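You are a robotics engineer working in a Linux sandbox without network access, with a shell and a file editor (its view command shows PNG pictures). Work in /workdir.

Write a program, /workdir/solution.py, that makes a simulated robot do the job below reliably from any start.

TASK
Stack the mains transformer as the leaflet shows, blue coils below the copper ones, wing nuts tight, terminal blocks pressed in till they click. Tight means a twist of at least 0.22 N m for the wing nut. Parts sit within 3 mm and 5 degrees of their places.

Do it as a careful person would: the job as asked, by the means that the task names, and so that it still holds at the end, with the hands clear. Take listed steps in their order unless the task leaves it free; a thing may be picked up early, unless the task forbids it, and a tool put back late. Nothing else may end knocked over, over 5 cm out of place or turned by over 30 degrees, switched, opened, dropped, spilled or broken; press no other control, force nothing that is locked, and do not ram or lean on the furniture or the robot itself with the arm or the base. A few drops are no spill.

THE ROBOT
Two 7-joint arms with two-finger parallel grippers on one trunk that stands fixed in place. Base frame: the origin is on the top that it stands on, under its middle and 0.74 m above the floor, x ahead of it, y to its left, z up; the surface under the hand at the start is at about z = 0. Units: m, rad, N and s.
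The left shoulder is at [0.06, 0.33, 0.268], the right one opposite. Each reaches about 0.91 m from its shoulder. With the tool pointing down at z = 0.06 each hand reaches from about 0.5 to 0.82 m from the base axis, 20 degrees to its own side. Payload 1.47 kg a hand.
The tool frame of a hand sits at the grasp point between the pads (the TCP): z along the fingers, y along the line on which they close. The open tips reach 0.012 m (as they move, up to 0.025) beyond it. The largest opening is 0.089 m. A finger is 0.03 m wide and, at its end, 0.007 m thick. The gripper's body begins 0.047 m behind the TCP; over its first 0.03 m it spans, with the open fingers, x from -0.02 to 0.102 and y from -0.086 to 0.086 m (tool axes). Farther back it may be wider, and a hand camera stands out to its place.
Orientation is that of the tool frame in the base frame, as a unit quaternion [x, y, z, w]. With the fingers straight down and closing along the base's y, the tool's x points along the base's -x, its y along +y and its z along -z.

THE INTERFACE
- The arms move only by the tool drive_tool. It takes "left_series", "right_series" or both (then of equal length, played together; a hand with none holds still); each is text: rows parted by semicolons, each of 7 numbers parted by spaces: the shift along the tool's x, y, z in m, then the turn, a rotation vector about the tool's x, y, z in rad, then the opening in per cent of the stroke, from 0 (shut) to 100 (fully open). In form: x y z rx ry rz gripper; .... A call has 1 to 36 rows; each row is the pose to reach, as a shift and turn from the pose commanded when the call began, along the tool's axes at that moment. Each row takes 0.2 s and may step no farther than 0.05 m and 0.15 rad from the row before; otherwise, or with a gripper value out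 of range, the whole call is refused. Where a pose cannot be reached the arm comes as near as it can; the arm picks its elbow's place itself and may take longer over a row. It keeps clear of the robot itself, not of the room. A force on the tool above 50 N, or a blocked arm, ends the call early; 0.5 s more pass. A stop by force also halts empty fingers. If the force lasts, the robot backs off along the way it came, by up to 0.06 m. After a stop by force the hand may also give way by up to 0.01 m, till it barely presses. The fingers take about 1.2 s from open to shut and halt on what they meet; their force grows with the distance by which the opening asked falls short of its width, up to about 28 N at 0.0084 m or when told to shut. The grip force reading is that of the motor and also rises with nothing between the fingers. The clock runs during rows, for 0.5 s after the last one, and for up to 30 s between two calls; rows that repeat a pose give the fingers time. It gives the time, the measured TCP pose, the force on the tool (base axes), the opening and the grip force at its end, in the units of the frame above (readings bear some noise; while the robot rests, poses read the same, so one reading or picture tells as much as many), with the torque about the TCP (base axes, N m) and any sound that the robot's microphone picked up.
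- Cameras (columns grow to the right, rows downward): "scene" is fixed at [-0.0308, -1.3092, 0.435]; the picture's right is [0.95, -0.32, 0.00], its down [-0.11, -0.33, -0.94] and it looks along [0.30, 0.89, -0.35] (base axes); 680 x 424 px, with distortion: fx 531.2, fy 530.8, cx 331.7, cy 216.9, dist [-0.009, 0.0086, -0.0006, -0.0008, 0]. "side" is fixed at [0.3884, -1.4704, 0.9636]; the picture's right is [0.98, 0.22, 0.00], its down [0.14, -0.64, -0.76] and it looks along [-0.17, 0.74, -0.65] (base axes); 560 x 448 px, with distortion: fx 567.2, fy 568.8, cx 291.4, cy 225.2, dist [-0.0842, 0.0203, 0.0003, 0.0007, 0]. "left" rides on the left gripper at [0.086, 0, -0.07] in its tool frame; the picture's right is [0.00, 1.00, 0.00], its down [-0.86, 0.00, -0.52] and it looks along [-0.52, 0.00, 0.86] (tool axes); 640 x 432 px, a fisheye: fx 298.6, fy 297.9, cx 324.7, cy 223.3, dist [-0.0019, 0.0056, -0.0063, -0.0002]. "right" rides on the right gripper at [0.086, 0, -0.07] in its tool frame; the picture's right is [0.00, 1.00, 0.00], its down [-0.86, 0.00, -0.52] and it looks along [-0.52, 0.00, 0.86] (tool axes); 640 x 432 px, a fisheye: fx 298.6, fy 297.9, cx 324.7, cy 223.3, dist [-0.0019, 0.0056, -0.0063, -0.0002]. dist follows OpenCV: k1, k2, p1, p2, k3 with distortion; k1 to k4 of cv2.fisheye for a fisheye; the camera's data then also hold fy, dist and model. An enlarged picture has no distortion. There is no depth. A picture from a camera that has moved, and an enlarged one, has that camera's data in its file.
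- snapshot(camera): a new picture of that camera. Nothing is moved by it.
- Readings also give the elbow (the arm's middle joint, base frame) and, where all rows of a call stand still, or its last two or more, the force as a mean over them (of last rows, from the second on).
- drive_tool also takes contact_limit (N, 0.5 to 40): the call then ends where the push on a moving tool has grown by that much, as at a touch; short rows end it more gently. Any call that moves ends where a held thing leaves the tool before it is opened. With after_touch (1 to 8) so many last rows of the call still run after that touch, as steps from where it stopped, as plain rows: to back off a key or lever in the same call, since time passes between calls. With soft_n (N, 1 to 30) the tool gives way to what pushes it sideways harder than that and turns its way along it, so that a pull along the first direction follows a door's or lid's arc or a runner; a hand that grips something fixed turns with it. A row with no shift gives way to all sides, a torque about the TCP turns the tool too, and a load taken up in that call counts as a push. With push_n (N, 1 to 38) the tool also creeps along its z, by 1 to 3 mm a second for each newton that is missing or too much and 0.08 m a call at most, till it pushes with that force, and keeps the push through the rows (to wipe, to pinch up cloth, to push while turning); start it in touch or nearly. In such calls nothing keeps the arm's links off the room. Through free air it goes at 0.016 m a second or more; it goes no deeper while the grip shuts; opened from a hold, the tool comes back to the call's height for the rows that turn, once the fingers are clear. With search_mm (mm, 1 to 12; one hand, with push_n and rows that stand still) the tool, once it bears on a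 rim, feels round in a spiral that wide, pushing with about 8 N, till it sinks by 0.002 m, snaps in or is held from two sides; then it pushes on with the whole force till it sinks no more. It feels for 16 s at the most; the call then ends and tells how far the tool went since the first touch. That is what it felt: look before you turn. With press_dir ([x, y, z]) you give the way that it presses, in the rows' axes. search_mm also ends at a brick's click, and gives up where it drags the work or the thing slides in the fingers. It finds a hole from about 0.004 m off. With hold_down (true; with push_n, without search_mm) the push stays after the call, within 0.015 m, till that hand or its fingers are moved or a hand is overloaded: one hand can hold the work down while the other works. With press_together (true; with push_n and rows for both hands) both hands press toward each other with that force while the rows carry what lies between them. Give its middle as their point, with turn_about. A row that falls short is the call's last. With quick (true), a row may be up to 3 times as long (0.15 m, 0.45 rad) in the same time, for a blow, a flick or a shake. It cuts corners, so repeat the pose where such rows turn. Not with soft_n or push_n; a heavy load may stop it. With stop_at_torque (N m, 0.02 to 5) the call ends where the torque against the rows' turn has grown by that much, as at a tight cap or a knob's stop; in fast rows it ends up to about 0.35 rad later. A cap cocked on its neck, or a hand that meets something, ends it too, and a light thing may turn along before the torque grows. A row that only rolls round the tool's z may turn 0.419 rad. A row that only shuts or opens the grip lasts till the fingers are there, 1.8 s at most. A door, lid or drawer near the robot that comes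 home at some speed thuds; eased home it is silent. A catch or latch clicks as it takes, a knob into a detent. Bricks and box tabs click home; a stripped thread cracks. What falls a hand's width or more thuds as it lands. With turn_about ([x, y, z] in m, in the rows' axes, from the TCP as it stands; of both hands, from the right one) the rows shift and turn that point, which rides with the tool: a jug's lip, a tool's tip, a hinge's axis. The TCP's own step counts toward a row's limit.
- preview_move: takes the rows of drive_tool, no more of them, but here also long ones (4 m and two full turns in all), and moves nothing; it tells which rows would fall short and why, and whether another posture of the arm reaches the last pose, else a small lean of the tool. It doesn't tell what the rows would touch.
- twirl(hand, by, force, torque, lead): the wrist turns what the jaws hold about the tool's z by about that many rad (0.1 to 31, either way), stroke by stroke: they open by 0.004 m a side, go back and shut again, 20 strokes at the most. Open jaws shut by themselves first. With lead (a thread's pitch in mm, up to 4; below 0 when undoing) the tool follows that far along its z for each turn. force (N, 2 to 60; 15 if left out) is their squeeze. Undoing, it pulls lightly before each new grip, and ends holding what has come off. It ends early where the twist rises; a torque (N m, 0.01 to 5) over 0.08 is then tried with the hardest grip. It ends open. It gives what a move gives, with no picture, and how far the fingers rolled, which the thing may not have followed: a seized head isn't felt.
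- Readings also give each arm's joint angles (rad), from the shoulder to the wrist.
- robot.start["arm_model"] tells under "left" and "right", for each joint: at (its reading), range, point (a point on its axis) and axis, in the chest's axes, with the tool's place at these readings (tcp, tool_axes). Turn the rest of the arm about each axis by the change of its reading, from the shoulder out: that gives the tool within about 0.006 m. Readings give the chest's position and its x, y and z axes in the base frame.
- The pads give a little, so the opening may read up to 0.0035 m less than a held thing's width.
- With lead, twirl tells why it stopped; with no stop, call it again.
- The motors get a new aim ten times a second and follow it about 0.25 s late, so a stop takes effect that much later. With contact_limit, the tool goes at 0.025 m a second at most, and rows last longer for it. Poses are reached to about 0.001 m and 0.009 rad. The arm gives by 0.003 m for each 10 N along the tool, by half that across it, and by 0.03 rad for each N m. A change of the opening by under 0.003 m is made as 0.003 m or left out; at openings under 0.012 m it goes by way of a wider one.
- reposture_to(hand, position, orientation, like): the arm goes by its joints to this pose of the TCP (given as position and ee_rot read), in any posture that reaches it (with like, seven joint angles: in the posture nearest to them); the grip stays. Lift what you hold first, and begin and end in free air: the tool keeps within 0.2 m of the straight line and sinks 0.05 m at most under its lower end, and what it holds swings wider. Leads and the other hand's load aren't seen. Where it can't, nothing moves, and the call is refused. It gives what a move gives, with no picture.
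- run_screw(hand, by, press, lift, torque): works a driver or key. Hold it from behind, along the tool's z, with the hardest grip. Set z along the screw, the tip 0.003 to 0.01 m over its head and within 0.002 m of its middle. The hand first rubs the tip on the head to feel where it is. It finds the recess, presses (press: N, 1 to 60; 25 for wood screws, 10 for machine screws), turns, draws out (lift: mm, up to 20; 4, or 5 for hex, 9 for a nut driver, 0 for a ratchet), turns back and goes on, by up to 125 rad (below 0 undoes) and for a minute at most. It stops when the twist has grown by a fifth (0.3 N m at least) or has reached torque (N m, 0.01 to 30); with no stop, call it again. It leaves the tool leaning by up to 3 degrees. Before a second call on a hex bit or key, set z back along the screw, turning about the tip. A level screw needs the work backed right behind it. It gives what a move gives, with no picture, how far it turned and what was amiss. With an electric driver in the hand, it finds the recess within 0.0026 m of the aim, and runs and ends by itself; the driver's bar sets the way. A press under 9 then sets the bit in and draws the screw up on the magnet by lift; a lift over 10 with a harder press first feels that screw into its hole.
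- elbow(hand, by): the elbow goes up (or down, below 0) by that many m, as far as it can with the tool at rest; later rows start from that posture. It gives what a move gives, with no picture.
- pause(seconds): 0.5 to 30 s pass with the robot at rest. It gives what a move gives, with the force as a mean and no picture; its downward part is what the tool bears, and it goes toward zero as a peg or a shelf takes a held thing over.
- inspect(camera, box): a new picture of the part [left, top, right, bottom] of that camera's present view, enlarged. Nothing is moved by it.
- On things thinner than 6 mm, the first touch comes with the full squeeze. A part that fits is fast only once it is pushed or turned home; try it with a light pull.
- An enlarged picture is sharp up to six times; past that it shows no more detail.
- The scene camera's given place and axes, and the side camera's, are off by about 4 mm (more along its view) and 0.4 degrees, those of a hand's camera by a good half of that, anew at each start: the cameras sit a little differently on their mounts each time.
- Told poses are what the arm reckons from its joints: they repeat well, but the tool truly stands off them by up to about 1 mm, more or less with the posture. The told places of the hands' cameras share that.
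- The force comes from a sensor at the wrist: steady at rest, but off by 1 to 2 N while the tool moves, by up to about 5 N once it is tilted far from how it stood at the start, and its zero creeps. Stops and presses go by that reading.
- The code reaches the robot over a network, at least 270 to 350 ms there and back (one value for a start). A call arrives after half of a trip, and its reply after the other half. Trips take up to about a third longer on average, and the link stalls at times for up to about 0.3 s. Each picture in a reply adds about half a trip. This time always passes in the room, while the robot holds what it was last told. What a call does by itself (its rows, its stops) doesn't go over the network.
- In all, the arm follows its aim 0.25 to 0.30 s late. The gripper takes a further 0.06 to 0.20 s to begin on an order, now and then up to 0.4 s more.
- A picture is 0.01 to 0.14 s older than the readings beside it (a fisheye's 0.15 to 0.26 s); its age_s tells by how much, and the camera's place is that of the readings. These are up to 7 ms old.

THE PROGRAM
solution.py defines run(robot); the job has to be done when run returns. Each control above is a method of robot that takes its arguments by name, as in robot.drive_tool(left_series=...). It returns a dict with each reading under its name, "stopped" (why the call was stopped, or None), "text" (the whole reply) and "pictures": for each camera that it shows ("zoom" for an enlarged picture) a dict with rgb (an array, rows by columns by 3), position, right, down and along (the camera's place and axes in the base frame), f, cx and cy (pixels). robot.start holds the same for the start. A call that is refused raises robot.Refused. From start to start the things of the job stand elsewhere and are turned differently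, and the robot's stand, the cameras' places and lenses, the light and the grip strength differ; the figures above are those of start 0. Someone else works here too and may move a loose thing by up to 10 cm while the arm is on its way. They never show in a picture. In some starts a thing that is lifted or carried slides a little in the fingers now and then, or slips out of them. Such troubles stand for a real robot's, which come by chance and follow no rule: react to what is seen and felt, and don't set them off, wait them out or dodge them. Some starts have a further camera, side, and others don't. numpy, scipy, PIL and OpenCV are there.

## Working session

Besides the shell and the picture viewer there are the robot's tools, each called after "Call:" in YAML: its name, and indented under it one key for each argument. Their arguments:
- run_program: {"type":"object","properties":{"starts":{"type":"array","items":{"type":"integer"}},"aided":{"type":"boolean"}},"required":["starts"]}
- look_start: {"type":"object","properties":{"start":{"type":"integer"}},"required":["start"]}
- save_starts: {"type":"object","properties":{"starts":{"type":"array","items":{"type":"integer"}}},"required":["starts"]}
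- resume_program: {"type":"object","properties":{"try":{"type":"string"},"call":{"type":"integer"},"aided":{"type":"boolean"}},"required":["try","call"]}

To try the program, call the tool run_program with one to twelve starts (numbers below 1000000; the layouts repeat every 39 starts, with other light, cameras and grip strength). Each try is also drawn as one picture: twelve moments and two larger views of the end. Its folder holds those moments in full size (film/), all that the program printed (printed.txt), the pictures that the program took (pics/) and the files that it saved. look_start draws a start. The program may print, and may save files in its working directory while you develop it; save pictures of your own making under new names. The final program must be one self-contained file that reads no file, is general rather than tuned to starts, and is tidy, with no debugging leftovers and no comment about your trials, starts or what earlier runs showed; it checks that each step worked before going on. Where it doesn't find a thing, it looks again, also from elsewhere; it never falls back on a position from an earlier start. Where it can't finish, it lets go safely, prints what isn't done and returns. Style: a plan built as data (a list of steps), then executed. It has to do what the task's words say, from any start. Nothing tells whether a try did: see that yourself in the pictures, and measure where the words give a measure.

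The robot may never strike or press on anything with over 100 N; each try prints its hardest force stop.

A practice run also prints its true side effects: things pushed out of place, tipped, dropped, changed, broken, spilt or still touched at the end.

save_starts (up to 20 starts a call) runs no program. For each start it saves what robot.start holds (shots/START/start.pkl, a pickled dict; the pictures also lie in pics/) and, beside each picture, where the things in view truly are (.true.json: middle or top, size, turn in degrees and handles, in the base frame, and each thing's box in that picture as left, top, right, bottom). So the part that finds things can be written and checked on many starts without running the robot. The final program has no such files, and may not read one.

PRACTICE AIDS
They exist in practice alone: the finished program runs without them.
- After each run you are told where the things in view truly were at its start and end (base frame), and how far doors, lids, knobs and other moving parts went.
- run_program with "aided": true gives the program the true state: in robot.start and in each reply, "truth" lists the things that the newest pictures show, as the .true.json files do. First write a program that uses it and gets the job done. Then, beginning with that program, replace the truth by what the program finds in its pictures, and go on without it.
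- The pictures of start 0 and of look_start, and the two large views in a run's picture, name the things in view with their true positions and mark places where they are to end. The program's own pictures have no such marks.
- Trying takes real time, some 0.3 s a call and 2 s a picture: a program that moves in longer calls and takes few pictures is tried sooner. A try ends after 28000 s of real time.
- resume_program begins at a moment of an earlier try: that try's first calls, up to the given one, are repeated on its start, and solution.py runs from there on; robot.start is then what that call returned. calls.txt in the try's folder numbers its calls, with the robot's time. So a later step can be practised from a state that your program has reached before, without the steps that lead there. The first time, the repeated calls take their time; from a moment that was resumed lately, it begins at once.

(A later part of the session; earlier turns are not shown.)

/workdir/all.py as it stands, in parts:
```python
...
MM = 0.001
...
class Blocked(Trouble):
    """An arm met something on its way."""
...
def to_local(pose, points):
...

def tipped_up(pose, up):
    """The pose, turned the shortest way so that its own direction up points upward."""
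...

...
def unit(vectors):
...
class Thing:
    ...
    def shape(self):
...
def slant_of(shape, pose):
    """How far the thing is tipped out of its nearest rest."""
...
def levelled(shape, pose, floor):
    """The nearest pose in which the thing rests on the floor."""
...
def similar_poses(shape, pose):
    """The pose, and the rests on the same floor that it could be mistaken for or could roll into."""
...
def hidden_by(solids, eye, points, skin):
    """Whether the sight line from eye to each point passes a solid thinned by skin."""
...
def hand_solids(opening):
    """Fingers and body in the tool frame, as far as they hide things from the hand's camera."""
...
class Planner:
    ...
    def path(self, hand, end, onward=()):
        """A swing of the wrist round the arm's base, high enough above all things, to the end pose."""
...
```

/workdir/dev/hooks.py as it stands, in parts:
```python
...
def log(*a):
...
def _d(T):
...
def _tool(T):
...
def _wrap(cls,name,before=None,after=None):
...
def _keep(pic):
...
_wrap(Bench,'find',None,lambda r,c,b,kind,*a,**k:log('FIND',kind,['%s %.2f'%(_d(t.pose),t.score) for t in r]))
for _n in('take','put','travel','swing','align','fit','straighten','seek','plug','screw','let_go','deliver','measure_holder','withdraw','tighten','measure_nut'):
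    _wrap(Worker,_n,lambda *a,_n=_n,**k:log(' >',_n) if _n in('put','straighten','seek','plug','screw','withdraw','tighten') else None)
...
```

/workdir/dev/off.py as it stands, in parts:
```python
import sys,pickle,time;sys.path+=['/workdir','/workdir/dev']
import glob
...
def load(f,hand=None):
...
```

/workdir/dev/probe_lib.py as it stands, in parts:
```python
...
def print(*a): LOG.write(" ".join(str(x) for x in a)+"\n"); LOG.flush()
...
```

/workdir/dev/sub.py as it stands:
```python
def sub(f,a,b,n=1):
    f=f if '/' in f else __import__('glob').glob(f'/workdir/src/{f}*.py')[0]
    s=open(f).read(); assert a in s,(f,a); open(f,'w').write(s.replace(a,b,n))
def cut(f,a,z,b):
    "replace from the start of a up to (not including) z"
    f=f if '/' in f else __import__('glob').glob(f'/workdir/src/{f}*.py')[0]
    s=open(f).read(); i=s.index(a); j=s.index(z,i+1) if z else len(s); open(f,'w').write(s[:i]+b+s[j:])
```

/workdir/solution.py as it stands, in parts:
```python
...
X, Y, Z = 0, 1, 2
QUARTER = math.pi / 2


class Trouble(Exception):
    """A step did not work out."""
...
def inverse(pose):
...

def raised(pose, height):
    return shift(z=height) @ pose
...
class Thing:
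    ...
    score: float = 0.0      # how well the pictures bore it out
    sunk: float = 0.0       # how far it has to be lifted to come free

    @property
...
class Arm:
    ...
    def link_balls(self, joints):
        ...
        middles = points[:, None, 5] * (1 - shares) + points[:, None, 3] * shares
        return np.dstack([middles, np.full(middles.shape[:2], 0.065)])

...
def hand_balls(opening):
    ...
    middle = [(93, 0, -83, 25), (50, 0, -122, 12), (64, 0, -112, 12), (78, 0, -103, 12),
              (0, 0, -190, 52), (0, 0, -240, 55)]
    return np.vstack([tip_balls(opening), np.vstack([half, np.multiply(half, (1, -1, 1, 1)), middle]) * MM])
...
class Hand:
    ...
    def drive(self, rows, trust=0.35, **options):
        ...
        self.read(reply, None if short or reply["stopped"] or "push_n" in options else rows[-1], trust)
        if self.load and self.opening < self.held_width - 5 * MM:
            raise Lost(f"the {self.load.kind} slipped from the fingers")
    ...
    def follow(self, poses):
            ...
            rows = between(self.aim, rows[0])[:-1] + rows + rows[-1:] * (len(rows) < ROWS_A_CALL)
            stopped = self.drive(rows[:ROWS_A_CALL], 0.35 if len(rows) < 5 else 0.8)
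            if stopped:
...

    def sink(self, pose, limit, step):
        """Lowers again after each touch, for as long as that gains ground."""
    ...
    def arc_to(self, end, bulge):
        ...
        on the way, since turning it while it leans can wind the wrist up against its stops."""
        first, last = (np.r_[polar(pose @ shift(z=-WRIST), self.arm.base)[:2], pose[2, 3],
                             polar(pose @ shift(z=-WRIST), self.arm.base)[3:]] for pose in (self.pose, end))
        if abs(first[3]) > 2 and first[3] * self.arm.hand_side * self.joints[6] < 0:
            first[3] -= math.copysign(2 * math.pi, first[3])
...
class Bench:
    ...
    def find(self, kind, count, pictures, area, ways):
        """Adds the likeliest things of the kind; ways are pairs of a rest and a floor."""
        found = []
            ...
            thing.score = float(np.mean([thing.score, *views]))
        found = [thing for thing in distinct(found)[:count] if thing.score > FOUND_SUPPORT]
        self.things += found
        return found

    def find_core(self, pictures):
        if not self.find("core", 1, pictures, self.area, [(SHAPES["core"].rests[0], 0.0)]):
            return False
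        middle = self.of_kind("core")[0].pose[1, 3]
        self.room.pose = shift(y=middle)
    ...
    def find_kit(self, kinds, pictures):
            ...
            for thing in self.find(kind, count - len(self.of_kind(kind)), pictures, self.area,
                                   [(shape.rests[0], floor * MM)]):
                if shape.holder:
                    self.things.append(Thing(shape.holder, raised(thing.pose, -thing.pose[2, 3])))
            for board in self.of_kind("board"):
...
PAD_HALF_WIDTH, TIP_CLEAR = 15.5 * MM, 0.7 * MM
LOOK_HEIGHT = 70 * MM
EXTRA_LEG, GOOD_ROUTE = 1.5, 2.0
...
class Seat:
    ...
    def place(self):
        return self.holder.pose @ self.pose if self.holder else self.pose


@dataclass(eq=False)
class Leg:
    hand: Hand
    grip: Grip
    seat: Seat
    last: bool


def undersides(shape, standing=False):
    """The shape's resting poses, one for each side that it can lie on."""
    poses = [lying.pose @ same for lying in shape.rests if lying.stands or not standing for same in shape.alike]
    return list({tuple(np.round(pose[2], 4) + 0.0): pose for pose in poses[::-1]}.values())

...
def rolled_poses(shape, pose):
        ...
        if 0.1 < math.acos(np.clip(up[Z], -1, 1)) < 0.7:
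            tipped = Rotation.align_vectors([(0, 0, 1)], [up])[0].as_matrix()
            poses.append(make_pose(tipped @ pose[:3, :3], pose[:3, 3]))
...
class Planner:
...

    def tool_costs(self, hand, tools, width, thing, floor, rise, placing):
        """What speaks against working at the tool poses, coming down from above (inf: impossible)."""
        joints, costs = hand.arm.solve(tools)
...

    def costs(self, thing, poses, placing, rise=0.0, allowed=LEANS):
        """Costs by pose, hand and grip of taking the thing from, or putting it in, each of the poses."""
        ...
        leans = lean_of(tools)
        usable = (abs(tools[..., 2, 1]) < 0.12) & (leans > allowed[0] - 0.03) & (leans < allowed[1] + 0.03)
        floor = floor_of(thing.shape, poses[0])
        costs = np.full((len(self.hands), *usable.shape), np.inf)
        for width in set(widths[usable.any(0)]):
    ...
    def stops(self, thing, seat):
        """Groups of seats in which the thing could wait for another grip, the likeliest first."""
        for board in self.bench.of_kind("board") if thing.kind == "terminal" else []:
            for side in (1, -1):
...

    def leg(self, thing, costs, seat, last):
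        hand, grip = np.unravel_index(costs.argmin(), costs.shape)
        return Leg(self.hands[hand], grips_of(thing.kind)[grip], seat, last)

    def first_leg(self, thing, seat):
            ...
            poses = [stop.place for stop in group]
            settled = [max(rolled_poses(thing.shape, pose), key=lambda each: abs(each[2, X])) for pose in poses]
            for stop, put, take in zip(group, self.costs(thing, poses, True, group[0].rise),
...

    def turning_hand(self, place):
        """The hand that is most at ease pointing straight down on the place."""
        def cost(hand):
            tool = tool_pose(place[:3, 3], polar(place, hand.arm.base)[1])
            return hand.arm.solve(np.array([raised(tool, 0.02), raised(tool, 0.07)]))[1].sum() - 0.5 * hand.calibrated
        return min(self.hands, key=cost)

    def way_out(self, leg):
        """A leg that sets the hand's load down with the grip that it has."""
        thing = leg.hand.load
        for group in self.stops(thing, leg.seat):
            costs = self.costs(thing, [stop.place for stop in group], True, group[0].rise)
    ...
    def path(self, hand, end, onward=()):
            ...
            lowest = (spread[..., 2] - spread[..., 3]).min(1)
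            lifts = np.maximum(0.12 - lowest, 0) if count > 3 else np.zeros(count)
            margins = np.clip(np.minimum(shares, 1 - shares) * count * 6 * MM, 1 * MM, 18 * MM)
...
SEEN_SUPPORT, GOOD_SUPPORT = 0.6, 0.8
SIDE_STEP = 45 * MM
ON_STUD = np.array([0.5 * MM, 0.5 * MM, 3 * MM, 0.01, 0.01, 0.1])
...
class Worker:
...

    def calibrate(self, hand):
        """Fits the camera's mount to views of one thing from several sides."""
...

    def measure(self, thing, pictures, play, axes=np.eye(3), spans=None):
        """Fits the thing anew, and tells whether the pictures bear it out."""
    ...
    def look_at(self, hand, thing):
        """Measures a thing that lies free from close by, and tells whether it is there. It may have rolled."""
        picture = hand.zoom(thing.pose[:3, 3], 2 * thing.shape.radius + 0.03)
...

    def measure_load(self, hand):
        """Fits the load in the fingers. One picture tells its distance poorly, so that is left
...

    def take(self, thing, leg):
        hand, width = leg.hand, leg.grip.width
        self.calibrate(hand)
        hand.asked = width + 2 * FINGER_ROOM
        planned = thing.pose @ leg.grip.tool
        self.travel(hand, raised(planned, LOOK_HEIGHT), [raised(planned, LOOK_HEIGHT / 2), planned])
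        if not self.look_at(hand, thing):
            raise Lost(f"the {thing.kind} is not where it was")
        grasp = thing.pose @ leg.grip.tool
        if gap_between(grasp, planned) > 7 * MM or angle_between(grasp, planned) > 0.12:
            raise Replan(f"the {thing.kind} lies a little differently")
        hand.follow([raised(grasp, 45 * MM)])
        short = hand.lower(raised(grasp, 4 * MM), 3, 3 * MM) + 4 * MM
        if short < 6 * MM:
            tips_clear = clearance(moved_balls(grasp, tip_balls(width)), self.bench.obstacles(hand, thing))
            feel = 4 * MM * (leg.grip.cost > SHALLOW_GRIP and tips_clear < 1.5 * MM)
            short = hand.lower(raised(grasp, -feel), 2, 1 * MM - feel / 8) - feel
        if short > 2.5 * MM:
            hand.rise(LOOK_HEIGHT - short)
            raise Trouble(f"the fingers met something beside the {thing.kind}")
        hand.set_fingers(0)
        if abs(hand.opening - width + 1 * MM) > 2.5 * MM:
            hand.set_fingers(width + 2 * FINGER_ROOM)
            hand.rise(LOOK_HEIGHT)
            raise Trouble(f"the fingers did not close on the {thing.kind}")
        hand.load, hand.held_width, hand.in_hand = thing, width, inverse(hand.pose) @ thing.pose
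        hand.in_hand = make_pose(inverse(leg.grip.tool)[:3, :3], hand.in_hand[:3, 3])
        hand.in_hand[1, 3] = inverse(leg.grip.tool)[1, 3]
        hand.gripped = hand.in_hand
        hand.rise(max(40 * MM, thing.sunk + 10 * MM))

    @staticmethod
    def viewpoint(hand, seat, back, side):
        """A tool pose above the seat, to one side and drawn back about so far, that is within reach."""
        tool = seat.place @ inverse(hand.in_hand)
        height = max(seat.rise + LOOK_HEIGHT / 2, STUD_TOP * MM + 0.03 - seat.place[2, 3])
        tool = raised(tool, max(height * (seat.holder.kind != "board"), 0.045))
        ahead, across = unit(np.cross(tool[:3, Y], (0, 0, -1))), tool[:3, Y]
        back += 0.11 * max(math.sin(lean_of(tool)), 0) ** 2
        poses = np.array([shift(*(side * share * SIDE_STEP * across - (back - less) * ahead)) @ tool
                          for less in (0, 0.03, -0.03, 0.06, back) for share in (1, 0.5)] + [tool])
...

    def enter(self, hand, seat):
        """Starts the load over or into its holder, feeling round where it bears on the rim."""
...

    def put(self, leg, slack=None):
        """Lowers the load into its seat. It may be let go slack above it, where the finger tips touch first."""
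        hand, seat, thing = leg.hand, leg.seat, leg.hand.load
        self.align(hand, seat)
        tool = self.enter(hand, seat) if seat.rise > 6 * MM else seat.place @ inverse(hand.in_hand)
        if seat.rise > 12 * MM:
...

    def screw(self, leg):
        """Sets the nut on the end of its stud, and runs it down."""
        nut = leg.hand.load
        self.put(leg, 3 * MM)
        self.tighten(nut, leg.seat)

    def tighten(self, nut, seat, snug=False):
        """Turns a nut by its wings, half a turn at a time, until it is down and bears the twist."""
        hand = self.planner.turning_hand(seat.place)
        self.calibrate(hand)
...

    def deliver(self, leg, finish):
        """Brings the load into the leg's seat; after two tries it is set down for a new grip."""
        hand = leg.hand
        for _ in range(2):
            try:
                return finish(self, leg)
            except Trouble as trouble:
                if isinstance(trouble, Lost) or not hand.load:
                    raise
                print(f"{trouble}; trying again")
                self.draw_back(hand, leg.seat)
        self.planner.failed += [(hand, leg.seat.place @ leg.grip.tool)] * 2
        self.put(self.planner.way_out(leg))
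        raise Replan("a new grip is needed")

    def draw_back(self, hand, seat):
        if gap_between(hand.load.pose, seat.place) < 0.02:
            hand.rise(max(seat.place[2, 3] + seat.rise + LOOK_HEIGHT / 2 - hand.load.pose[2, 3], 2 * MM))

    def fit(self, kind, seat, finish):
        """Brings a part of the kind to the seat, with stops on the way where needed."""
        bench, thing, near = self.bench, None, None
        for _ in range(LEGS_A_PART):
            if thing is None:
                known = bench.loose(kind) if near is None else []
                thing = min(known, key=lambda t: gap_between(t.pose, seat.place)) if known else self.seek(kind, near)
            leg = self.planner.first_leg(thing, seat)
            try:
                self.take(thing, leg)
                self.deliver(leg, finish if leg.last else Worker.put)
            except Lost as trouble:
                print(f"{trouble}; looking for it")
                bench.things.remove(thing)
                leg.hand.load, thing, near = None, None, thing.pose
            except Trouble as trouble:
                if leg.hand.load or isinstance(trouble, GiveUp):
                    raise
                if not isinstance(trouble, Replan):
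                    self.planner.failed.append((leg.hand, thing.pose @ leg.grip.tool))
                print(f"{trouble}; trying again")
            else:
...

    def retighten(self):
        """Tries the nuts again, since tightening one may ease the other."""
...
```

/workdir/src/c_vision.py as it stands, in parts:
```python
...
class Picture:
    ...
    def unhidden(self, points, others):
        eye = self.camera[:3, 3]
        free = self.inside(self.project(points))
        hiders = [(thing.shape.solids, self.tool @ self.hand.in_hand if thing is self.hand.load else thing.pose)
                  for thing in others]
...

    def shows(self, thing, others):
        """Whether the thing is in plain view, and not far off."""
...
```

```bash
cd /workdir && python3 -m cProfile -s cumtime dev/t16.py | grep -E 'search|unhidden|hidden_by|layers_of|body_template|rfft2|distance_to|off_known|refine' | cut -c1-130
```

```text
        7    3.634    0.519   48.699    6.957 all.py:825(search)
    15345   12.476    0.001   32.534    0.002 all.py:417(hidden_by)
      369    0.085    0.000   32.090    0.087 all.py:558(unhidden)
     1748    0.004    0.000    3.452    0.002 _basic_backend.py:153(irfft2)
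       52    1.315    0.025    3.267    0.063 all.py:407(distance_to)
     5244    0.137    0.000    2.470    0.000 all.py:817(body_template)
     1750    0.003    0.000    1.627    0.001 _basic_backend.py:142(rfft2)
        5    0.006    0.001    0.786    0.157 all.py:651(refine)
        6    0.005    0.001    0.666    0.111 all.py:592(off_known_edges)
       75    0.038    0.001    0.636    0.008 all.py:771(layers_of)
        8    0.000    0.000    0.002    0.000 __init__.py:756(search)
        8    0.000    0.000    0.000    0.000 __init__.py:804(search)
        1    0.000    0.000    0.000    0.000 __init__.py:886(_search_paths)
       22    0.000    0.000    0.000    0.000 {method 'search' of 're.Pattern' objects}
        5    0.000    0.000    0.000    0.000 __init__.py:174(search)
```

```bash
cd /workdir && python3 - <<'E'
import sys; sys.path.append('/workdir/dev')
from sub import *
cut('c','''        free = self.inside(self.project(points))
        hiders''','''    def shows(''','''        sights = unit(points - eye)
        free = self.inside(self.project(points))
        free &= ~hidden_by(hand_solids(self.opening), to_local(self.tool, eye), to_local(self.tool, points), -0.8 * MM)
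        for thing in others:
            pose = self.tool @ self.hand.in_hand if thing is self.hand.load else thing.pose
            offset = pose[:3, 3] - eye
            near = free & (offset @ offset - (sights @ offset) ** 2 < (thing.shape.radius + 2 * MM) ** 2)
            if near.any():
                free[near] = ~hidden_by(thing.shape.solids, to_local(pose, eye), to_local(pose, points[near]), -0.8 * MM)
        return free

''')
E
python3 dev/t16.py
```

```text
19.438026905059814
482.6 -249.3 25.2 yaw 31.8 0 -> 481.9 -251.5 24.8 yaw 27.9 0 0.7124344747040604
486.8 -259.9 3.0 yaw 123.2 29 -> 486.1 -258.9 2.4 yaw 120.6 38 0.45512730945924357
385.4 -342.2 3.0 yaw 95.8 43 -> 384.2 -342.7 5.6 yaw 88.7 43 0.3877708881837031
387.5 -371.8 3.0 yaw 95.8 43 -> 387.7 -373.7 4.3 yaw 92.5 43 0.33642307068916094
2.1148369312286377
480.4 -251.4 25.2 yaw -153.1 0 -> 481.9 -251.7 24.5 yaw -152.5 0 0.7215985374800867
```

```bash
cd /workdir && cat > /tmp/e2.py <<'E'
import sys; sys.path.append('/workdir/dev')
from sub import *
cut('a','def raised(','def tipped_up(','''def raised(poses, height, way=UP):
    poses = np.array(poses)
    poses[..., :3, 3] += height * way
    return poses


def way_up(tools):
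    """The steepest direction in which the pads can slide off what lies between them."""
    closing = tools[..., :3, Y]
    return unit(UP - closing * closing[..., Z:])


''')
sub('a','QUARTER = math.pi / 2\n','QUARTER = math.pi / 2\nUP = np.array([0.0, 0.0, 1.0])\n')
sub('a','Rotation.align_vectors([(0, 0, 1)],','Rotation.align_vectors([UP],')
sub('b','''    sunk: float = 0.0       # how far it has to be lifted to come free
''','')
# ---- arm
sub('d','''        return np.dstack([middles, np.full(middles.shape[:2], 0.065)])''','''        return np.dstack([middles, np.full(middles.shape[:2], (0.085, 0.07, 0.075))])''')
sub('d','(0, 0, -190, 52), (0, 0, -240, 55)]','(0, 0, -190, 54), (0, 0, -255, 78)]')
sub('d','''        if self.load and self.opening < self.held_width - 5 * MM:''','''        if self.load and (self.opening < self.held_width - 5 * MM or "left the tool" in str(reply["stopped"])):''')
cut('d','''            stopped = self.drive(rows[:ROWS_A_CALL], 0.35''','''    def sink(''','''            way = [self.aim, *rows[:ROWS_A_CALL]]
            if self.drive(way[1:], 0.35 if len(rows) < 5 else 0.8):
                reached = np.argmin([np.linalg.norm(row - self.pose) for row in way])
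                self.drive(between(self.aim, way[max(reached - 2, 0)]))
                raise Blocked(f"the {self.name} arm met something on its way")
            rows = rows[ROWS_A_CALL:]

    def lower(self, pose, limit, step, way=UP):
        """Comes straight down to the pose until the push grows by limit; tells how far short of it that was."""
        height = (self.aim - pose)[:3, 3] @ way
        top = raised(pose, height, way)
        rows = between(self.aim, top, 1 * MM, 0.02) + between(top, pose, max(step, height / 24))
        stopped = self.drive(rows[-ROWS_A_CALL:], 0.1, contact_limit=limit)
        short = (self.pose - pose)[:3, 3] @ way
        if stopped and gap_between(self.pose, raised(pose, short, way)) < 1.5 * MM:
            self.aim = raised(pose, short, way)
        return short

''')
cut('d','''        first, last = (np.r_[polar(pose @ shift(z=-WRIST)''','''        if abs(first[3]) > 2''','''        ends = np.array([tool_pose(pose[:3, 3], heading_of(pose), lean_of(pose)) for pose in (self.pose, end)])
        first, last = polar(ends @ shift(z=-WRIST), self.arm.base)
        first[2], last[2] = ends[:, 2, 3]
''')
# ---- bench
sub('e','''        """Adds the likeliest things of the kind; ways are pairs of a rest and a floor."""''','''        """The likeliest things of the kind; ways are pairs of a rest and a floor."""''')
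sub('e','''        found = [thing for thing in distinct(found)[:count] if thing.score > FOUND_SUPPORT]
        self.things += found
        return found
''','''        return [thing for thing in distinct(found)[:count] if thing.score > FOUND_SUPPORT]

    def weighed(self, kind, pose, pictures, play):
        """The thing, fitted to the pictures; it scores less where it would be hidden or inside other things."""
        shape = SHAPES[kind]
        pose = refine(shape, pose, pictures, self.things, play, reach=4 * MM)
        points = to_world(pose, shape.edges[:, :3])
        inside = np.min([points[:, Z], *(distance_to(t.shape.solids, to_local(t.pose, points)) for t in self.things)], 0)
        shown, in_all = (sum(len(picture.visible_edges(shape, pose, others)) for picture in pictures)
                         for others in (self.things, []))
        return Thing(kind, pose, support(shape, pose, pictures, self.things) * min(2.5 * shown / (in_all + 1), 1)
                     - 2 * np.mean(inside < -2.5 * MM))

    def locate(self, kind, guess, pictures):
        """The best fit of a thing that may lie any way at all, near the guess."""
        shape = SHAPES[kind]
        poses = [guess, *itertools.islice(search(kind, pictures, guess[:3, 3], [24 * MM] * 3, self.things), 4)]
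        thing = max((self.weighed(kind, pose, pictures, LOOSE) for pose in poses), key=lambda each: each.score)
        thing = max([thing, *(self.weighed(kind, thing.pose @ other, pictures, LOOSE) for other in shape.similar)],
                    key=lambda each: each.score)
        floor = floor_of(shape, thing.pose)
        flat = self.weighed(kind, levelled(shape, thing.pose, floor * (floor > 2 * MM)), pictures, ON_TOP)
        return flat if flat.score > thing.score - 0.04 else thing
''')
sub('e','''        if not self.find("core", 1, pictures, self.area, [(SHAPES["core"].rests[0], 0.0)]):
            return False
''','''        self.things += self.find("core", 1, pictures, self.area, [(SHAPES["core"].rests[0], 0.0)])
        if not self.of_kind("core"):
            return False
''')
sub('e','''                                   [(shape.rests[0], floor * MM)]):
''','''                                   [(shape.rests[0], floor * MM)]):
                self.things.append(thing)
''')
# ---- planner
sub('f','''    last: bool
''','''    last: bool
    views: list = ()        # pictures of the seat's holder

    @property
    def end(self):
        return self.seat.place @ self.grip.tool
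''')
sub('f','''        return self.holder.pose @ self.pose if self.holder else self.pose
''','''        return self.holder.pose @ self.pose if self.holder else self.pose

    def holds(self, thing):
        """Whether the thing sits in the seat, or is so nearly on a leg or stud that it cannot be elsewhere."""
        miss = (thing.pose - self.place)[:3, 3]
        askew = min(angle_between(thing.pose, self.place @ same) for same in thing.shape.alike)
        return np.linalg.norm(miss) < 2 * MM and askew < (0.15 if self.rise else 0.05)
''')
cut('f','    def tool_costs(','    def costs(','''    def tool_costs(self, hand, tools, width, thing, pose, rise, placing):
        """What speaks against working at the tool poses, coming down from above (inf: impossible)."""
        joints, costs = hand.arm.solve(tools)
        for other, tool in self.failed:
            if other is hand:
                costs += 2 * (np.linalg.norm((tools - tool)[:, :3] * (0.1, 0.1, 0.1, 1), axis=(1, 2)) < 0.045)
        good = np.flatnonzero(np.isfinite(costs))
        if len(good):
            tools, top = tools[good], rise + (LOOK_HEIGHT / 2 if placing else LOOK_HEIGHT)
            obstacles, floor = self.bench.obstacles(hand, thing), floor_of(thing.shape, pose) + 1.5 * MM
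            room, way = LET_GO_ROOM if placing else FINGER_ROOM, np.c_[way_up(tools), np.zeros(len(tools))][:, None]
            balls = moved_balls(tools, np.vstack([tip_balls(width), hand_balls(width + 2 * room)]))
            balls = np.hstack([balls, hand.arm.link_balls(joints[good])]) + thing.shape.dip * placing * way
            under = clearance(balls, obstacles, below=floor)
            beside = np.min([clearance(balls + height * way, obstacles, above=floor)
                             for height in np.linspace(0, top, 2 + int(top / 0.025))], 0)
            squeeze = np.maximum(-0.6 * MM - under, 1.5 * MM - beside)
            costs[good] += (0.5 * hand.arm.solve(raised(tools, top, way[:, 0, :3]))[1] + 1.8 * abs(lean_of(tools))
                            + 2 * abs(tools[:, 2, Y]) + np.clip(1 - beside / (12 * MM), 0, 1)
                            + (squeeze > 0) * (6 + squeeze / MM))
            costs[good[squeeze > (0 if placing else 2 * MM)]] = np.inf
        return costs

''')
sub('f','''        usable = (abs(tools[..., 2, 1]) < 0.12) & (leans > allowed[0] - 0.03) & (leans < allowed[1] + 0.03)
        floor = floor_of(thing.shape, poses[0])
''','''        usable = ((abs(tools[..., 2, Y]) < 0.12 + slant_of(thing.shape, poses[0]))
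                  & (leans > allowed[0] - 0.03) & (leans < allowed[1] + 0.03))
''')
sub('f','''width, thing, floor, rise,
''','''width, thing, poses[0], rise,
''')
cut('f','''        for board in self.bench.of_kind("board") if thing.kind''','''    def leg(''','''        groups = []
        for board in self.bench.of_kind("board") if thing.kind == "terminal" else []:
            for side in (1, -1):
                slot = shift(0, side * 35 * MM, BOARD_TOP + 8 * MM)
                if clearance(np.r_[(board.pose @ slot)[:3, 3], 0.02][None], self.bench.besides(board, thing)) > 0:
                    groups.append([Seat(slot @ turn(Z, angle), board, 7 * MM) for angle in (0, math.pi)])
        halfway = (thing.pose[:2, 3] + 2 * seat.place[:2, 3]) / 3
        for spot in itertools.islice(self.bench.free_spots(thing, halfway), 12):
            groups.append([Seat(spot @ turn(Z, k * math.pi / 6) @ side) for side in undersides(thing.shape, True)
                           for k in range(12)])
        return sorted(groups, key=lambda group: sum(gap_between(group[0].place, tool) < 0.04 for _, tool in self.failed))

''')
sub('f','''            settled = [max(rolled_poses(thing.shape, pose), key=lambda each: abs(each[2, X])) for pose in poses]''',
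'''            settled = [max(similar_poses(thing.shape, pose), key=lambda each: round(abs(each[2, X]), 2))
                       for pose in poses]''')
sub('f','''    def turning_hand(self, place):
        """The hand that is most at ease pointing straight down on the place."""
        def cost(hand):
            tool = tool_pose(place[:3, 3], polar(place, hand.arm.base)[1])
            return hand.arm.solve(np.array([raised(tool, 0.02), raised(tool, 0.07)]))[1].sum() - 0.5 * hand.calibrated
''','''    def hand_for(self, place):
        """The hand that is most at ease pointing straight down on the place."""
        def cost(hand):
            radius, bearing = polar(place, hand.arm.base)[:2]
            tools = np.array([raised(tool_pose(place[:3, 3], bearing), height) for height in (0.02, 0.07)])
            return min(hand.arm.solve(tools)[1].sum(), 9 + radius) - 0.5 * hand.calibrated
''')
sub('f','lifts = np.maximum(0.12 - lowest, 0)','lifts = np.maximum(CARRY_HEIGHT - lowest, 0)')
sub('f','LOOK_HEIGHT = 70 * MM','LOOK_HEIGHT, CARRY_HEIGHT = 70 * MM, 70 * MM')
# ---- worker
cut('g','    def calibrate(','    def measure(','''    def look_round(self, hand, point, height, size):
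        """Enlarged pictures of a point from several sides, with the tool about so high above the bench."""
        radius, bearing = polar(shift(*point), hand.arm.base)[:2]
        middle = from_polar((np.clip(radius, 0.22, 0.62 - 0.4 * height), bearing, height, 0, 0), hand.arm.base)[:3, 3]
        poses = np.array([tool_pose(middle + lift * UP, bearing - twist, lean) @ shift(0.3 * (height - NEAR_BY))
                          for twist, lean, lift in ((-2.0, 0, 0), (-0.7, 0.45, 0), (0.6, 0, 0.1), (1.9, -0.15, 0))])
        pictures = []
        for pose in poses[np.isfinite(hand.arm.solve(poses)[1])]:
            with contextlib.suppress(Trouble):
                self.travel(hand, pose)
                pictures.append(hand.zoom(point, size))
        return pictures

    def calibrate(self, hand):
        """Fits the camera's mount to views of one thing from several sides."""
        def remoteness(thing):
            return abs(polar(thing.pose, hand.arm.base)[0] - 0.42)

        things = [thing for thing in self.bench.besides(*self.bench.fitted)
                  if thing.kind in ("core", *LANDMARKS) and remoteness(thing) < 0.17]
        for thing in sorted(things, key=lambda thing: remoteness(thing) - 2 * thing.shape.radius)[:2]:
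            if hand.calibrated:
                break
            others = self.bench.besides(thing)
            pictures = self.look_round(hand, thing.pose[:3, 3] + 0.03 * UP, NEAR_BY, 2.2 * thing.shape.radius + 0.02)
            if len(pictures) > 2:
                pose = fit_mount(thing, pictures, others)
                hand.calibrated = min(support(thing.shape, pose, [each], others) for each in pictures) > SEEN_SUPPORT
                thing.pose, hand.mount_error = (pose, hand.mount_error) if hand.calibrated else (thing.pose, np.eye(4))

''')
cut('g','''        """Measures a thing that lies free from close by''','''    def measure_load(''','''        """Measures a thing that lies free from close by, and tells whether it is there."""
        picture = hand.zoom(thing.pose[:3, 3], 2 * thing.shape.radius + 0.03)
        spans = (7 * MM, 7 * MM, 0, 0, 0, 0.12 if len(thing.shape.alike) < 24 or abs(thing.pose[2, Z]) < 0.9 else 0)
        fits = []
        for thing.pose in similar_poses(thing.shape, thing.pose):
            self.measure(thing, [picture], ON_TOP, spans=spans)
            fits.append((thing.score - 0.1 * bool(fits), thing.pose))
        thing.score, thing.pose = max(fits, key=lambda fit: fit[0])
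        return thing.score > SEEN_SUPPORT

    def clues(self, kind, near):
        """Poses that a missing thing may have: round the pose it last had first, then all over the bench."""
        if near is not None:
            middle = np.array([*near[:2, 3], 0.08])
            pictures = self.look_round(self.planner.hand_for(shift(*middle)), middle - 0.05 * UP, FROM_AFAR, 0.38)
            if len(pictures) > 1:
                yield from itertools.islice(search(kind, pictures, middle, (0.15, 0.15, 0.08), self.bench.things), 4)
        ways = [(lying, floor) for lying in SHAPES[kind].rests if len(lying.face) for floor in {0.0, KIT[kind][1] * MM}]
        for stations in SURVEYS:
            yield from (thing.pose for thing in self.bench.find(kind, 2, self.survey(stations), self.bench.area, ways))

    def seek(self, kind, near=None):
        """Finds one more thing of the kind, and makes sure of it from close by."""
        for guess in self.clues(kind, near):
            hand, middle = self.planner.hand_for(guess), guess[:3, 3]
            self.calibrate(hand)
            pictures = self.look_round(hand, middle, max(NEAR_BY, middle[Z] + 0.12), 2 * SHAPES[kind].radius + 0.07)
            if len(pictures) > 1 and (thing := self.bench.locate(kind, guess, pictures)).score > SEEN_SUPPORT:
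                self.bench.things.append(thing)
                return thing
        raise GiveUp(f"a {kind} is nowhere to be seen")

''')
cut('g','    def take(','    def enter(','''    def take(self, thing, leg):
        hand, width = leg.hand, leg.grip.width
        hand.asked = width + 2 * FINGER_ROOM
        planned = thing.pose @ leg.grip.tool
        way = way_up(planned)
        self.travel(hand, raised(planned, LOOK_HEIGHT, way), [raised(planned, LOOK_HEIGHT / 2, way), planned])
        if not self.look_at(hand, thing):
            raise Lost(f"the {thing.kind} is not where it was")
        grasp = thing.pose @ leg.grip.tool
        if gap_between(grasp, planned) > 7 * MM or angle_between(grasp, planned) > 0.12:
            raise Replan(f"the {thing.kind} lies a little differently")
        hand.follow([raised(grasp, 45 * MM, way)])
        short = hand.lower(raised(grasp, 4 * MM, way), 3, 3 * MM, way) + 4 * MM
        if short < 6 * MM:
            sunk_tips = moved_balls(raised(grasp, -3 * MM, way), tip_balls(width))
            on_floor = clearance(sunk_tips, self.bench.obstacles(hand, thing)) < -1.5 * MM
            feel = 4 * MM * (leg.grip.cost > SHALLOW_GRIP and on_floor)
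            short = hand.lower(raised(grasp, -feel, way), 2, 1 * MM - feel / 8, way) - feel
        if short > 2.5 * MM:
            hand.follow([raised(grasp, LOOK_HEIGHT, way)])
            raise Trouble(f"the fingers met something beside the {thing.kind}")
        hand.set_fingers(0)
        if abs(hand.opening - width + 1 * MM) > 2.5 * MM:
            hand.set_fingers(width + 2 * FINGER_ROOM)
            hand.follow([raised(grasp, LOOK_HEIGHT, way)])
            raise Trouble(f"the fingers did not close on the {thing.kind}")
        hand.load, hand.held_width, hand.in_hand = thing, width, inverse(hand.pose) @ thing.pose
        hand.in_hand = make_pose(inverse(leg.grip.tool)[:3, :3], hand.in_hand[:3, 3])
        hand.in_hand[1, 3] = inverse(leg.grip.tool)[1, 3]
        hand.gripped = hand.in_hand
        hand.rise(40 * MM)

    @staticmethod
    def viewpoint(leg, side):
        """A tool pose above the seat, to one side and drawn back, that is within reach."""
        seat = leg.seat
        height = max(seat.rise + LOOK_HEIGHT / 2, STUD_TOP * MM + 0.03 - seat.place[2, 3])
        tool = raised(leg.end, max(height * (seat.holder.kind != "board"), 0.045))
        ahead, across = unit(np.cross(tool[:3, Y], -UP)), tool[:3, Y]
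        back = 0.03 + 0.11 * max(math.sin(lean_of(tool)), 0) ** 2
        poses = np.array([shift(*(side * share * SIDE_STEP * across - (back - less) * ahead)) @ tool
                          for less in (0, 0.03, -0.03, 0.06, back) for share in (1, 0.5)] + [tool])
        return poses[np.isfinite(leg.hand.arm.solve(poses)[1]).argmax()]

    @staticmethod
    def seat_picture(leg):
        return leg.hand.zoom(leg.seat.place[:3, 3] + leg.seat.rise / 2 * UP, 0.16 + 0.08 * (leg.seat.pose[0, 3] == 0))

    def view_holder(self, leg):
        """Measures what the part goes onto from both sides, in the posture in which it will be put there."""
        leg.views = []
        for side in (1, -1) if leg.seat.holder else ():
            self.travel(leg.hand, self.viewpoint(leg, side))
            leg.views.append(self.seat_picture(leg))
        if leg.views:
            self.measure_holder(leg.seat.holder, leg.views)

    def align(self, leg):
        """Brings the load just above its seat, and measures both once more."""
        hand, seat, holder = leg.hand, leg.seat, leg.seat.holder
        for _ in range(3):
            tool = seat.place @ inverse(hand.in_hand)
            self.travel(hand, raised(tool, seat.rise + HOVER), [raised(tool, seat.rise / 2), tool])
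            expected = inverse(seat.place) @ hand.load.pose
            self.measure_load(hand)
            if holder:
                picture, others = self.seat_picture(leg), self.bench.besides(holder)
                if len(picture.visible_edges(holder.shape, holder.pose, others)) > 40 and (
                        support(holder.shape, holder.pose, [picture], others) < 0.2):
                    raise Trouble(f"the {holder.kind} has moved")
                self.measure_holder(holder, [*leg.views, picture])
            change = to_twist(inverse(expected) @ inverse(seat.place) @ hand.load.pose)
            if np.linalg.norm(change * (1, 1, 1, 0.03, 0.03, 0.03)) < 1.2 * MM:
                return

''')
cut('g','    def put(','    def screw(','''    def put(self, leg):
        """Lowers the load into its seat. Where the finger tips touch first, it is let go from there."""
        hand, seat, thing = leg.hand, leg.seat, leg.hand.load
        self.align(leg)
        tool = self.enter(hand, seat) if seat.rise > 6 * MM else seat.place @ inverse(hand.in_hand)
        if seat.rise > 12 * MM:
            hand.sink(raised(tool, 5 * MM), 7, 4 * MM)
        short = hand.sink(raised(tool, -1.5 * MM), 3, 1 * MM) - 1.5 * MM
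        tips = moved_balls(tool, tip_balls(hand.opening))
        overhang = max(floor_of(thing.shape, seat.place) - (tips[:, 2] - tips[:, 3]).min(), 0)
        if short > 3 * MM + (0 if thing.shape.spins and leg.last else overhang) + 6 * MM * (not seat.holder):
            raise Trouble(f"the {thing.kind} stops short of its seat")
        self.let_go(leg)

    def let_go(self, leg):
        """Opens the fingers and rises, then sees whether the part has come to lie where it should."""
        hand, seat, thing = leg.hand, leg.seat, leg.hand.load
        hand.load, thing.pose = None, seat.place
        hand.set_fingers(leg.grip.width + 2 * LET_GO_ROOM)
        hand.rise(seat.rise + LOOK_HEIGHT / 2)
        hand.set_fingers(leg.grip.width + 4 * FINGER_ROOM)
        if not (leg.last and thing.shape.spins):
            if not self.look_at(hand, thing) or leg.last and not seat.holds(thing):
                raise Lost(f"the {thing.kind} is not seen where it was put")

''')
sub('g','''        self.put(leg, 3 * MM)
''','''        self.put(leg)
''')
sub('g','self.planner.turning_hand(','self.planner.hand_for(')
sub('g','''        self.align(hand, seat)
        hand.heard''','''        self.align(leg)
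        hand.heard''')
cut('g','    def deliver(','    def retighten(','''    def deliver(self, leg, finish):
        """Brings the load into the leg's seat, or else sets it down for a new grip; tells whether it is fitted."""
        hand = leg.hand
        for attempt in range(5):
            try:
                if attempt:
                    self.view_holder(leg)
                (finish if leg.last else Worker.put)(self, leg)
                return leg.last
            except Trouble as trouble:
                if isinstance(trouble, (Lost, GiveUp)) or not hand.load:
                    raise
                print(f"{trouble}; trying again")
                if gap_between(hand.load.pose, leg.seat.place) < 0.02:
                    hand.rise(max((leg.seat.place - hand.load.pose)[2, 3] + leg.seat.rise + LOOK_HEIGHT / 2, 2 * MM))
                if attempt or isinstance(trouble, (Blocked, OutOfReach)):
                    self.planner.failed += [(hand, leg.end)] * 2
                    leg = self.planner.way_out(leg)
        raise GiveUp(f"the {hand.load.kind} cannot be set down")

    def fit(self, kind, seat, finish):
        """Brings a part of the kind to the seat, with stops on the way where needed."""
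        bench = self.bench
        thing = min(bench.loose(kind) or [self.seek(kind)], key=lambda each: gap_between(each.pose, seat.place))
        for _ in range(LEGS_A_PART):
            if finish is Worker.put and seat.holds(thing):
                break
            leg = self.planner.first_leg(thing, seat)
            target = leg.end
            try:
                self.calibrate(leg.hand)
                self.view_holder(leg)
                target = thing.pose @ leg.grip.tool
                self.take(thing, leg)
                if self.deliver(leg, finish):
                    break
            except Lost as trouble:
                print(f"{trouble}; looking for it")
                bench.things.remove(thing)
                leg.hand.load = None
                thing = self.seek(kind, thing.pose)
            except Trouble as trouble:
                if leg.hand.load or isinstance(trouble, GiveUp):
                    raise
                if not isinstance(trouble, Replan):
                    self.planner.failed.append((leg.hand, target))
                print(f"{trouble}; trying again")
        else:
            raise GiveUp(f"the {kind} did not get to its place")
        bench.fitted[thing] = seat

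''')
sub('g','SIDE_STEP = 45 * MM','SIDE_STEP, HOVER = 45 * MM, 12 * MM\nNEAR_BY, FROM_AFAR = 0.21, 0.32      # heights of the tool for looking round a point')
E
python3 /tmp/e2.py && grep -n "rolled_poses\|sunk\b\|backed\|draw_back" src/*.py | head; python3 build.py hooks few; python3 -m pyflakes solution.py 2>/dev/null | head
```

```text
src/g_worker.py:351:            angle, sunk = wrapped(heading_of(grasp) - bearing) + STROKE_END, 0.0
src/g_worker.py:355:                sunk = PITCH * angle / (2 * math.pi)
src/g_worker.py:356:                snug = hand.roll(axis, angle, FAST_ROLL, sunk, stop_at_torque=0.12)
src/g_worker.py:361:            nut.pose = shift(*axis[:2], nut.pose[2, 3] - sunk * (not snug)) @ turn(Z, heading_of(hand.pose))
2163 lines
```

```bash
cd /workdir && cat > /tmp/e3.py <<'E'
import sys; sys.path.append('/workdir/dev')
from sub import *
sub('f','''class Leg:
    hand: Hand
''','''class Leg:
    """One carry of a part, from where it lies to a seat."""
    thing: Thing
    hand: Hand
''')
sub('f','''    @property
    def end(self):''','''    @property
    def start(self):
        return self.thing.pose @ self.grip.tool

    @property
    def end(self):''')
sub('f','return Leg(self.hands[hand]','return Leg(thing, self.hands[hand]')
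sub('f','''        thing = leg.hand.load
        for group''','''        thing = leg.thing
        for group''')
sub('g','''    def take(self, thing, leg):
        hand, width = leg.hand, leg.grip.width
        hand.asked = width + 2 * FINGER_ROOM
        planned = thing.pose @ leg.grip.tool
        way = way_up(planned)
''','''    def take(self, leg):
        thing, hand, width, planned, way = leg.thing, leg.hand, leg.grip.width, leg.start, way_up(leg.start)
        hand.asked = width + 2 * FINGER_ROOM
''')
sub('g','''        grasp = thing.pose @ leg.grip.tool
''','''        grasp = leg.start
''')
sub('g','''                target = thing.pose @ leg.grip.tool
                self.take(thing, leg)''','''                target = leg.start
                self.take(leg)''')
sub('g','0.16 + 0.08 * (leg.seat.pose[0, 3] == 0))','max(0.16, 2.4 * leg.thing.shape.radius))')
cut('g','''        self.let_go(leg)

    def let_go(''','''    def screw(''','''        self.let_go(leg)
        if not (leg.last and thing.shape.spins):
            if not self.look_at(hand, thing) or leg.last and not seat.holds(thing):
                raise Lost(f"the {thing.kind} is not seen where it was put")

    @staticmethod
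    def let_go(leg):
        hand = leg.hand
        hand.load, leg.thing.pose = None, leg.seat.place
        hand.set_fingers(leg.grip.width + 2 * LET_GO_ROOM)
        hand.rise(leg.seat.rise + LOOK_HEIGHT / 2)
        hand.set_fingers(leg.grip.width + 4 * FINGER_ROOM)

''')
sub('g','''        nut = leg.hand.load
        self.put(leg)
        self.tighten(nut, leg.seat)''','''        self.put(leg)
        self.tighten(leg.thing, leg.seat)''')
sub('g','hand, seat, thing = leg.hand, leg.seat, leg.hand.load','hand, seat, thing = leg.hand, leg.seat, leg.thing',9)
h='/workdir/dev/hooks.py'
sub(h,"'let_go',","")
sub(h,"_W={}","""def _near_truth(thing):
    ts=[t for t in (_ST['truth'] or []) if isinstance(t,dict) and 'centre' in t]
    t=min(ts,key=lambda t:np.linalg.norm(np.array(t['centre'])-thing.pose[:3,3]),default=None)
    return t and (t['name'],t['centre'])
def _located(r,c,b,kind,guess,pictures):
    _ST['n']+=1;n=_ST['n']
    log('LOCATE#%d'%n,kind,'guess',_d(guess),'->',_d(r.pose),'slant %.0f s%.2f'%(math.degrees(slant_of(r.shape,r.pose)),r.score),len(pictures),'views %.0fs'%(_time.time()-c),_near_truth(r))
    _pickle.dump(dict(kind=kind,before=guess,after=r.pose,pics=[_keep(p) for p in pictures],others=[(t.kind,t.pose) for t in b.things]),open('v/%03d.pkl'%n,'wb'))
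_wrap(Bench,'locate',lambda *a:_time.time(),_located)
_search=search
def search(kind,pictures,middle,spans,others):
    if spans[0]>.1:
        _ST['n']+=1;n=_ST['n'];log('SEARCH#%d'%n,kind,middle*1e3,len(pictures),'views')
        _pickle.dump(dict(kind=kind,before=shift(*middle),after=shift(*middle),pics=[_keep(p) for p in pictures],others=[(t.kind,t.pose) for t in others]),open('v/%03d.pkl'%n,'wb'))
    return _search(kind,pictures,middle,spans,others)
_W={}""")
E
python3 /tmp/e3.py; cat > dev/drops.py <<'E'
# ---- dev: opens the fingers at a random moment of a carry, to practise the recovery
_D=dict(rows=None,rng=None,done=set(),p=_DROP_P if '_DROP_P' in globals() else 0.5)
def _arm_drop(r,c,w,leg):
    if _D['rng'] is None: _D['rng']=np.random.default_rng(int(abs(w.robot.start['pictures']['scene']['position'][0])*1e6) if 'scene' in w.robot.start['pictures'] else 1)
    _D['rows']=None
    if id(leg.thing) not in _D['done'] and leg.thing.kind not in _D['done'] and _D['rng'].random()<_D['p']:
        _D['rows']=_D['rng'].uniform(0.15,1.0)
    _D['done'].add(id(leg.thing))
_wrap(Worker,'take',None,_arm_drop)
_drive=Hand.drive
def _dropping(self,rows,trust=.35,**o):
    if self.load and _D['rows'] is not None and not o and len(rows)>4:
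        k=min(int(_D['rows']*len(rows)),len(rows)-1);_D['rows']=None;_D['done'].add(self.load.kind)
        rows=(rows+rows[-1:]*3)[:min(k+3,36)];ser=self.series(rows);key=list(ser)[0];R=[r.split() for r in ser[key].split(';')]
        for r in R[k:]: r[6]='%.2f'%min(100,100*(self.held_width+.012)/STROKE)
        self.asked=self.held_width+.012
        self.read(self.robot.drive_tool(**{key:';'.join(' '.join(r) for r in R)}));log('DROPPED',self.load.kind,'at',_tool(rows[k]))
        raise Lost('dropped')
    return _drive(self,rows,trust,**o)
Hand.drive=_dropping
E
python3 build.py hooks few drops && python3 -c "
import re,builtins,ast,sys
src=open('solution.py').read();exec(compile(src.replace(\"open('log.txt','w')\",\"open('/tmp/log.txt','w')\").replace(\"_os.makedirs('v',exist_ok=True)\",''),'s','exec'))
import time
for k in KIT:
    if k!='board': t=time.time();print(k,len(grips_of(k)),'%.1f'%(time.time()-t))
"; python3 -m json.tool shots/3/pics/000_scene.true.json | head -30
```

```text
2203 lines
bar 56 0.1
spacer 80 0.1
blue coil 96 0.2
copper coil 96 0.3
sleeve 864 2.4
washer 384 0.5
yoke 96 0.3
terminal 218 0.4
nut 286 0.3
{
    "time_s": 0.0,
    "things": [
        {
            "name": "transformer core",
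            "centre": [
                0.333,
                -0.433,
                0.075
            ],
            "size": [
                0.194,
                0.084,
                0.15
            ],
            "yaw": 98.0,
            "tilt": 0,
            "foot_top_z": [
                0.0,
                0.15
            ],
            "box": [
                345,
                166,
                437,
                264
            ]
        },
        {
            "name": "iron yoke",
```

```bash
cd /workdir && ls && wc -l src/*.py && cat build.py && ls runs | tail -5
```

```text
all.py
build.py
dev
mont.py
pics
runs
shots
solution.py
src
src_034
start0
   131 src/a_geometry.py
   317 src/b_shapes.py
   416 src/c_vision.py
   280 src/d_arm.py
   148 src/e_bench.py
   233 src/f_planner.py
   488 src/g_worker.py
    48 src/h_plan.py
  2061 total
import glob,sys,base64,pickle
# build.py [hooks] [other dev files] [RUN:CALL]  -- RUN:CALL embeds runs/RUN/v/stateCALL.pkl for resume_program
src=''.join(open(f).read() for f in sorted(glob.glob('/workdir/src/*.py')))
for extra in sys.argv[1:]:
    if ':' in extra:
        run,call=extra.split(':')[:2]; f=glob.glob(f'/workdir/runs/{run}*/v/state{int(call):04d}.pkl')[0]; raw=open(f,'rb').read()
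        step=sum(bool(t[2]) for t in pickle.loads(raw)['things']) if extra.count(':')==1 else int(extra.split(':')[2])
        src+=f'\n_RESUME=({base64.b64encode(raw)!r},{step},{int(call)})\n'; print('resume',f,'at step',step)
    else: src+='\n\n'+open(f'/workdir/dev/{extra}.py').read()
compile(src,'solution.py','exec');open('/workdir/solution.py','w').write(src);print(len(src.splitlines()),'lines')
033_start4
034_start0
034_start2
034_start3
034_start4
```

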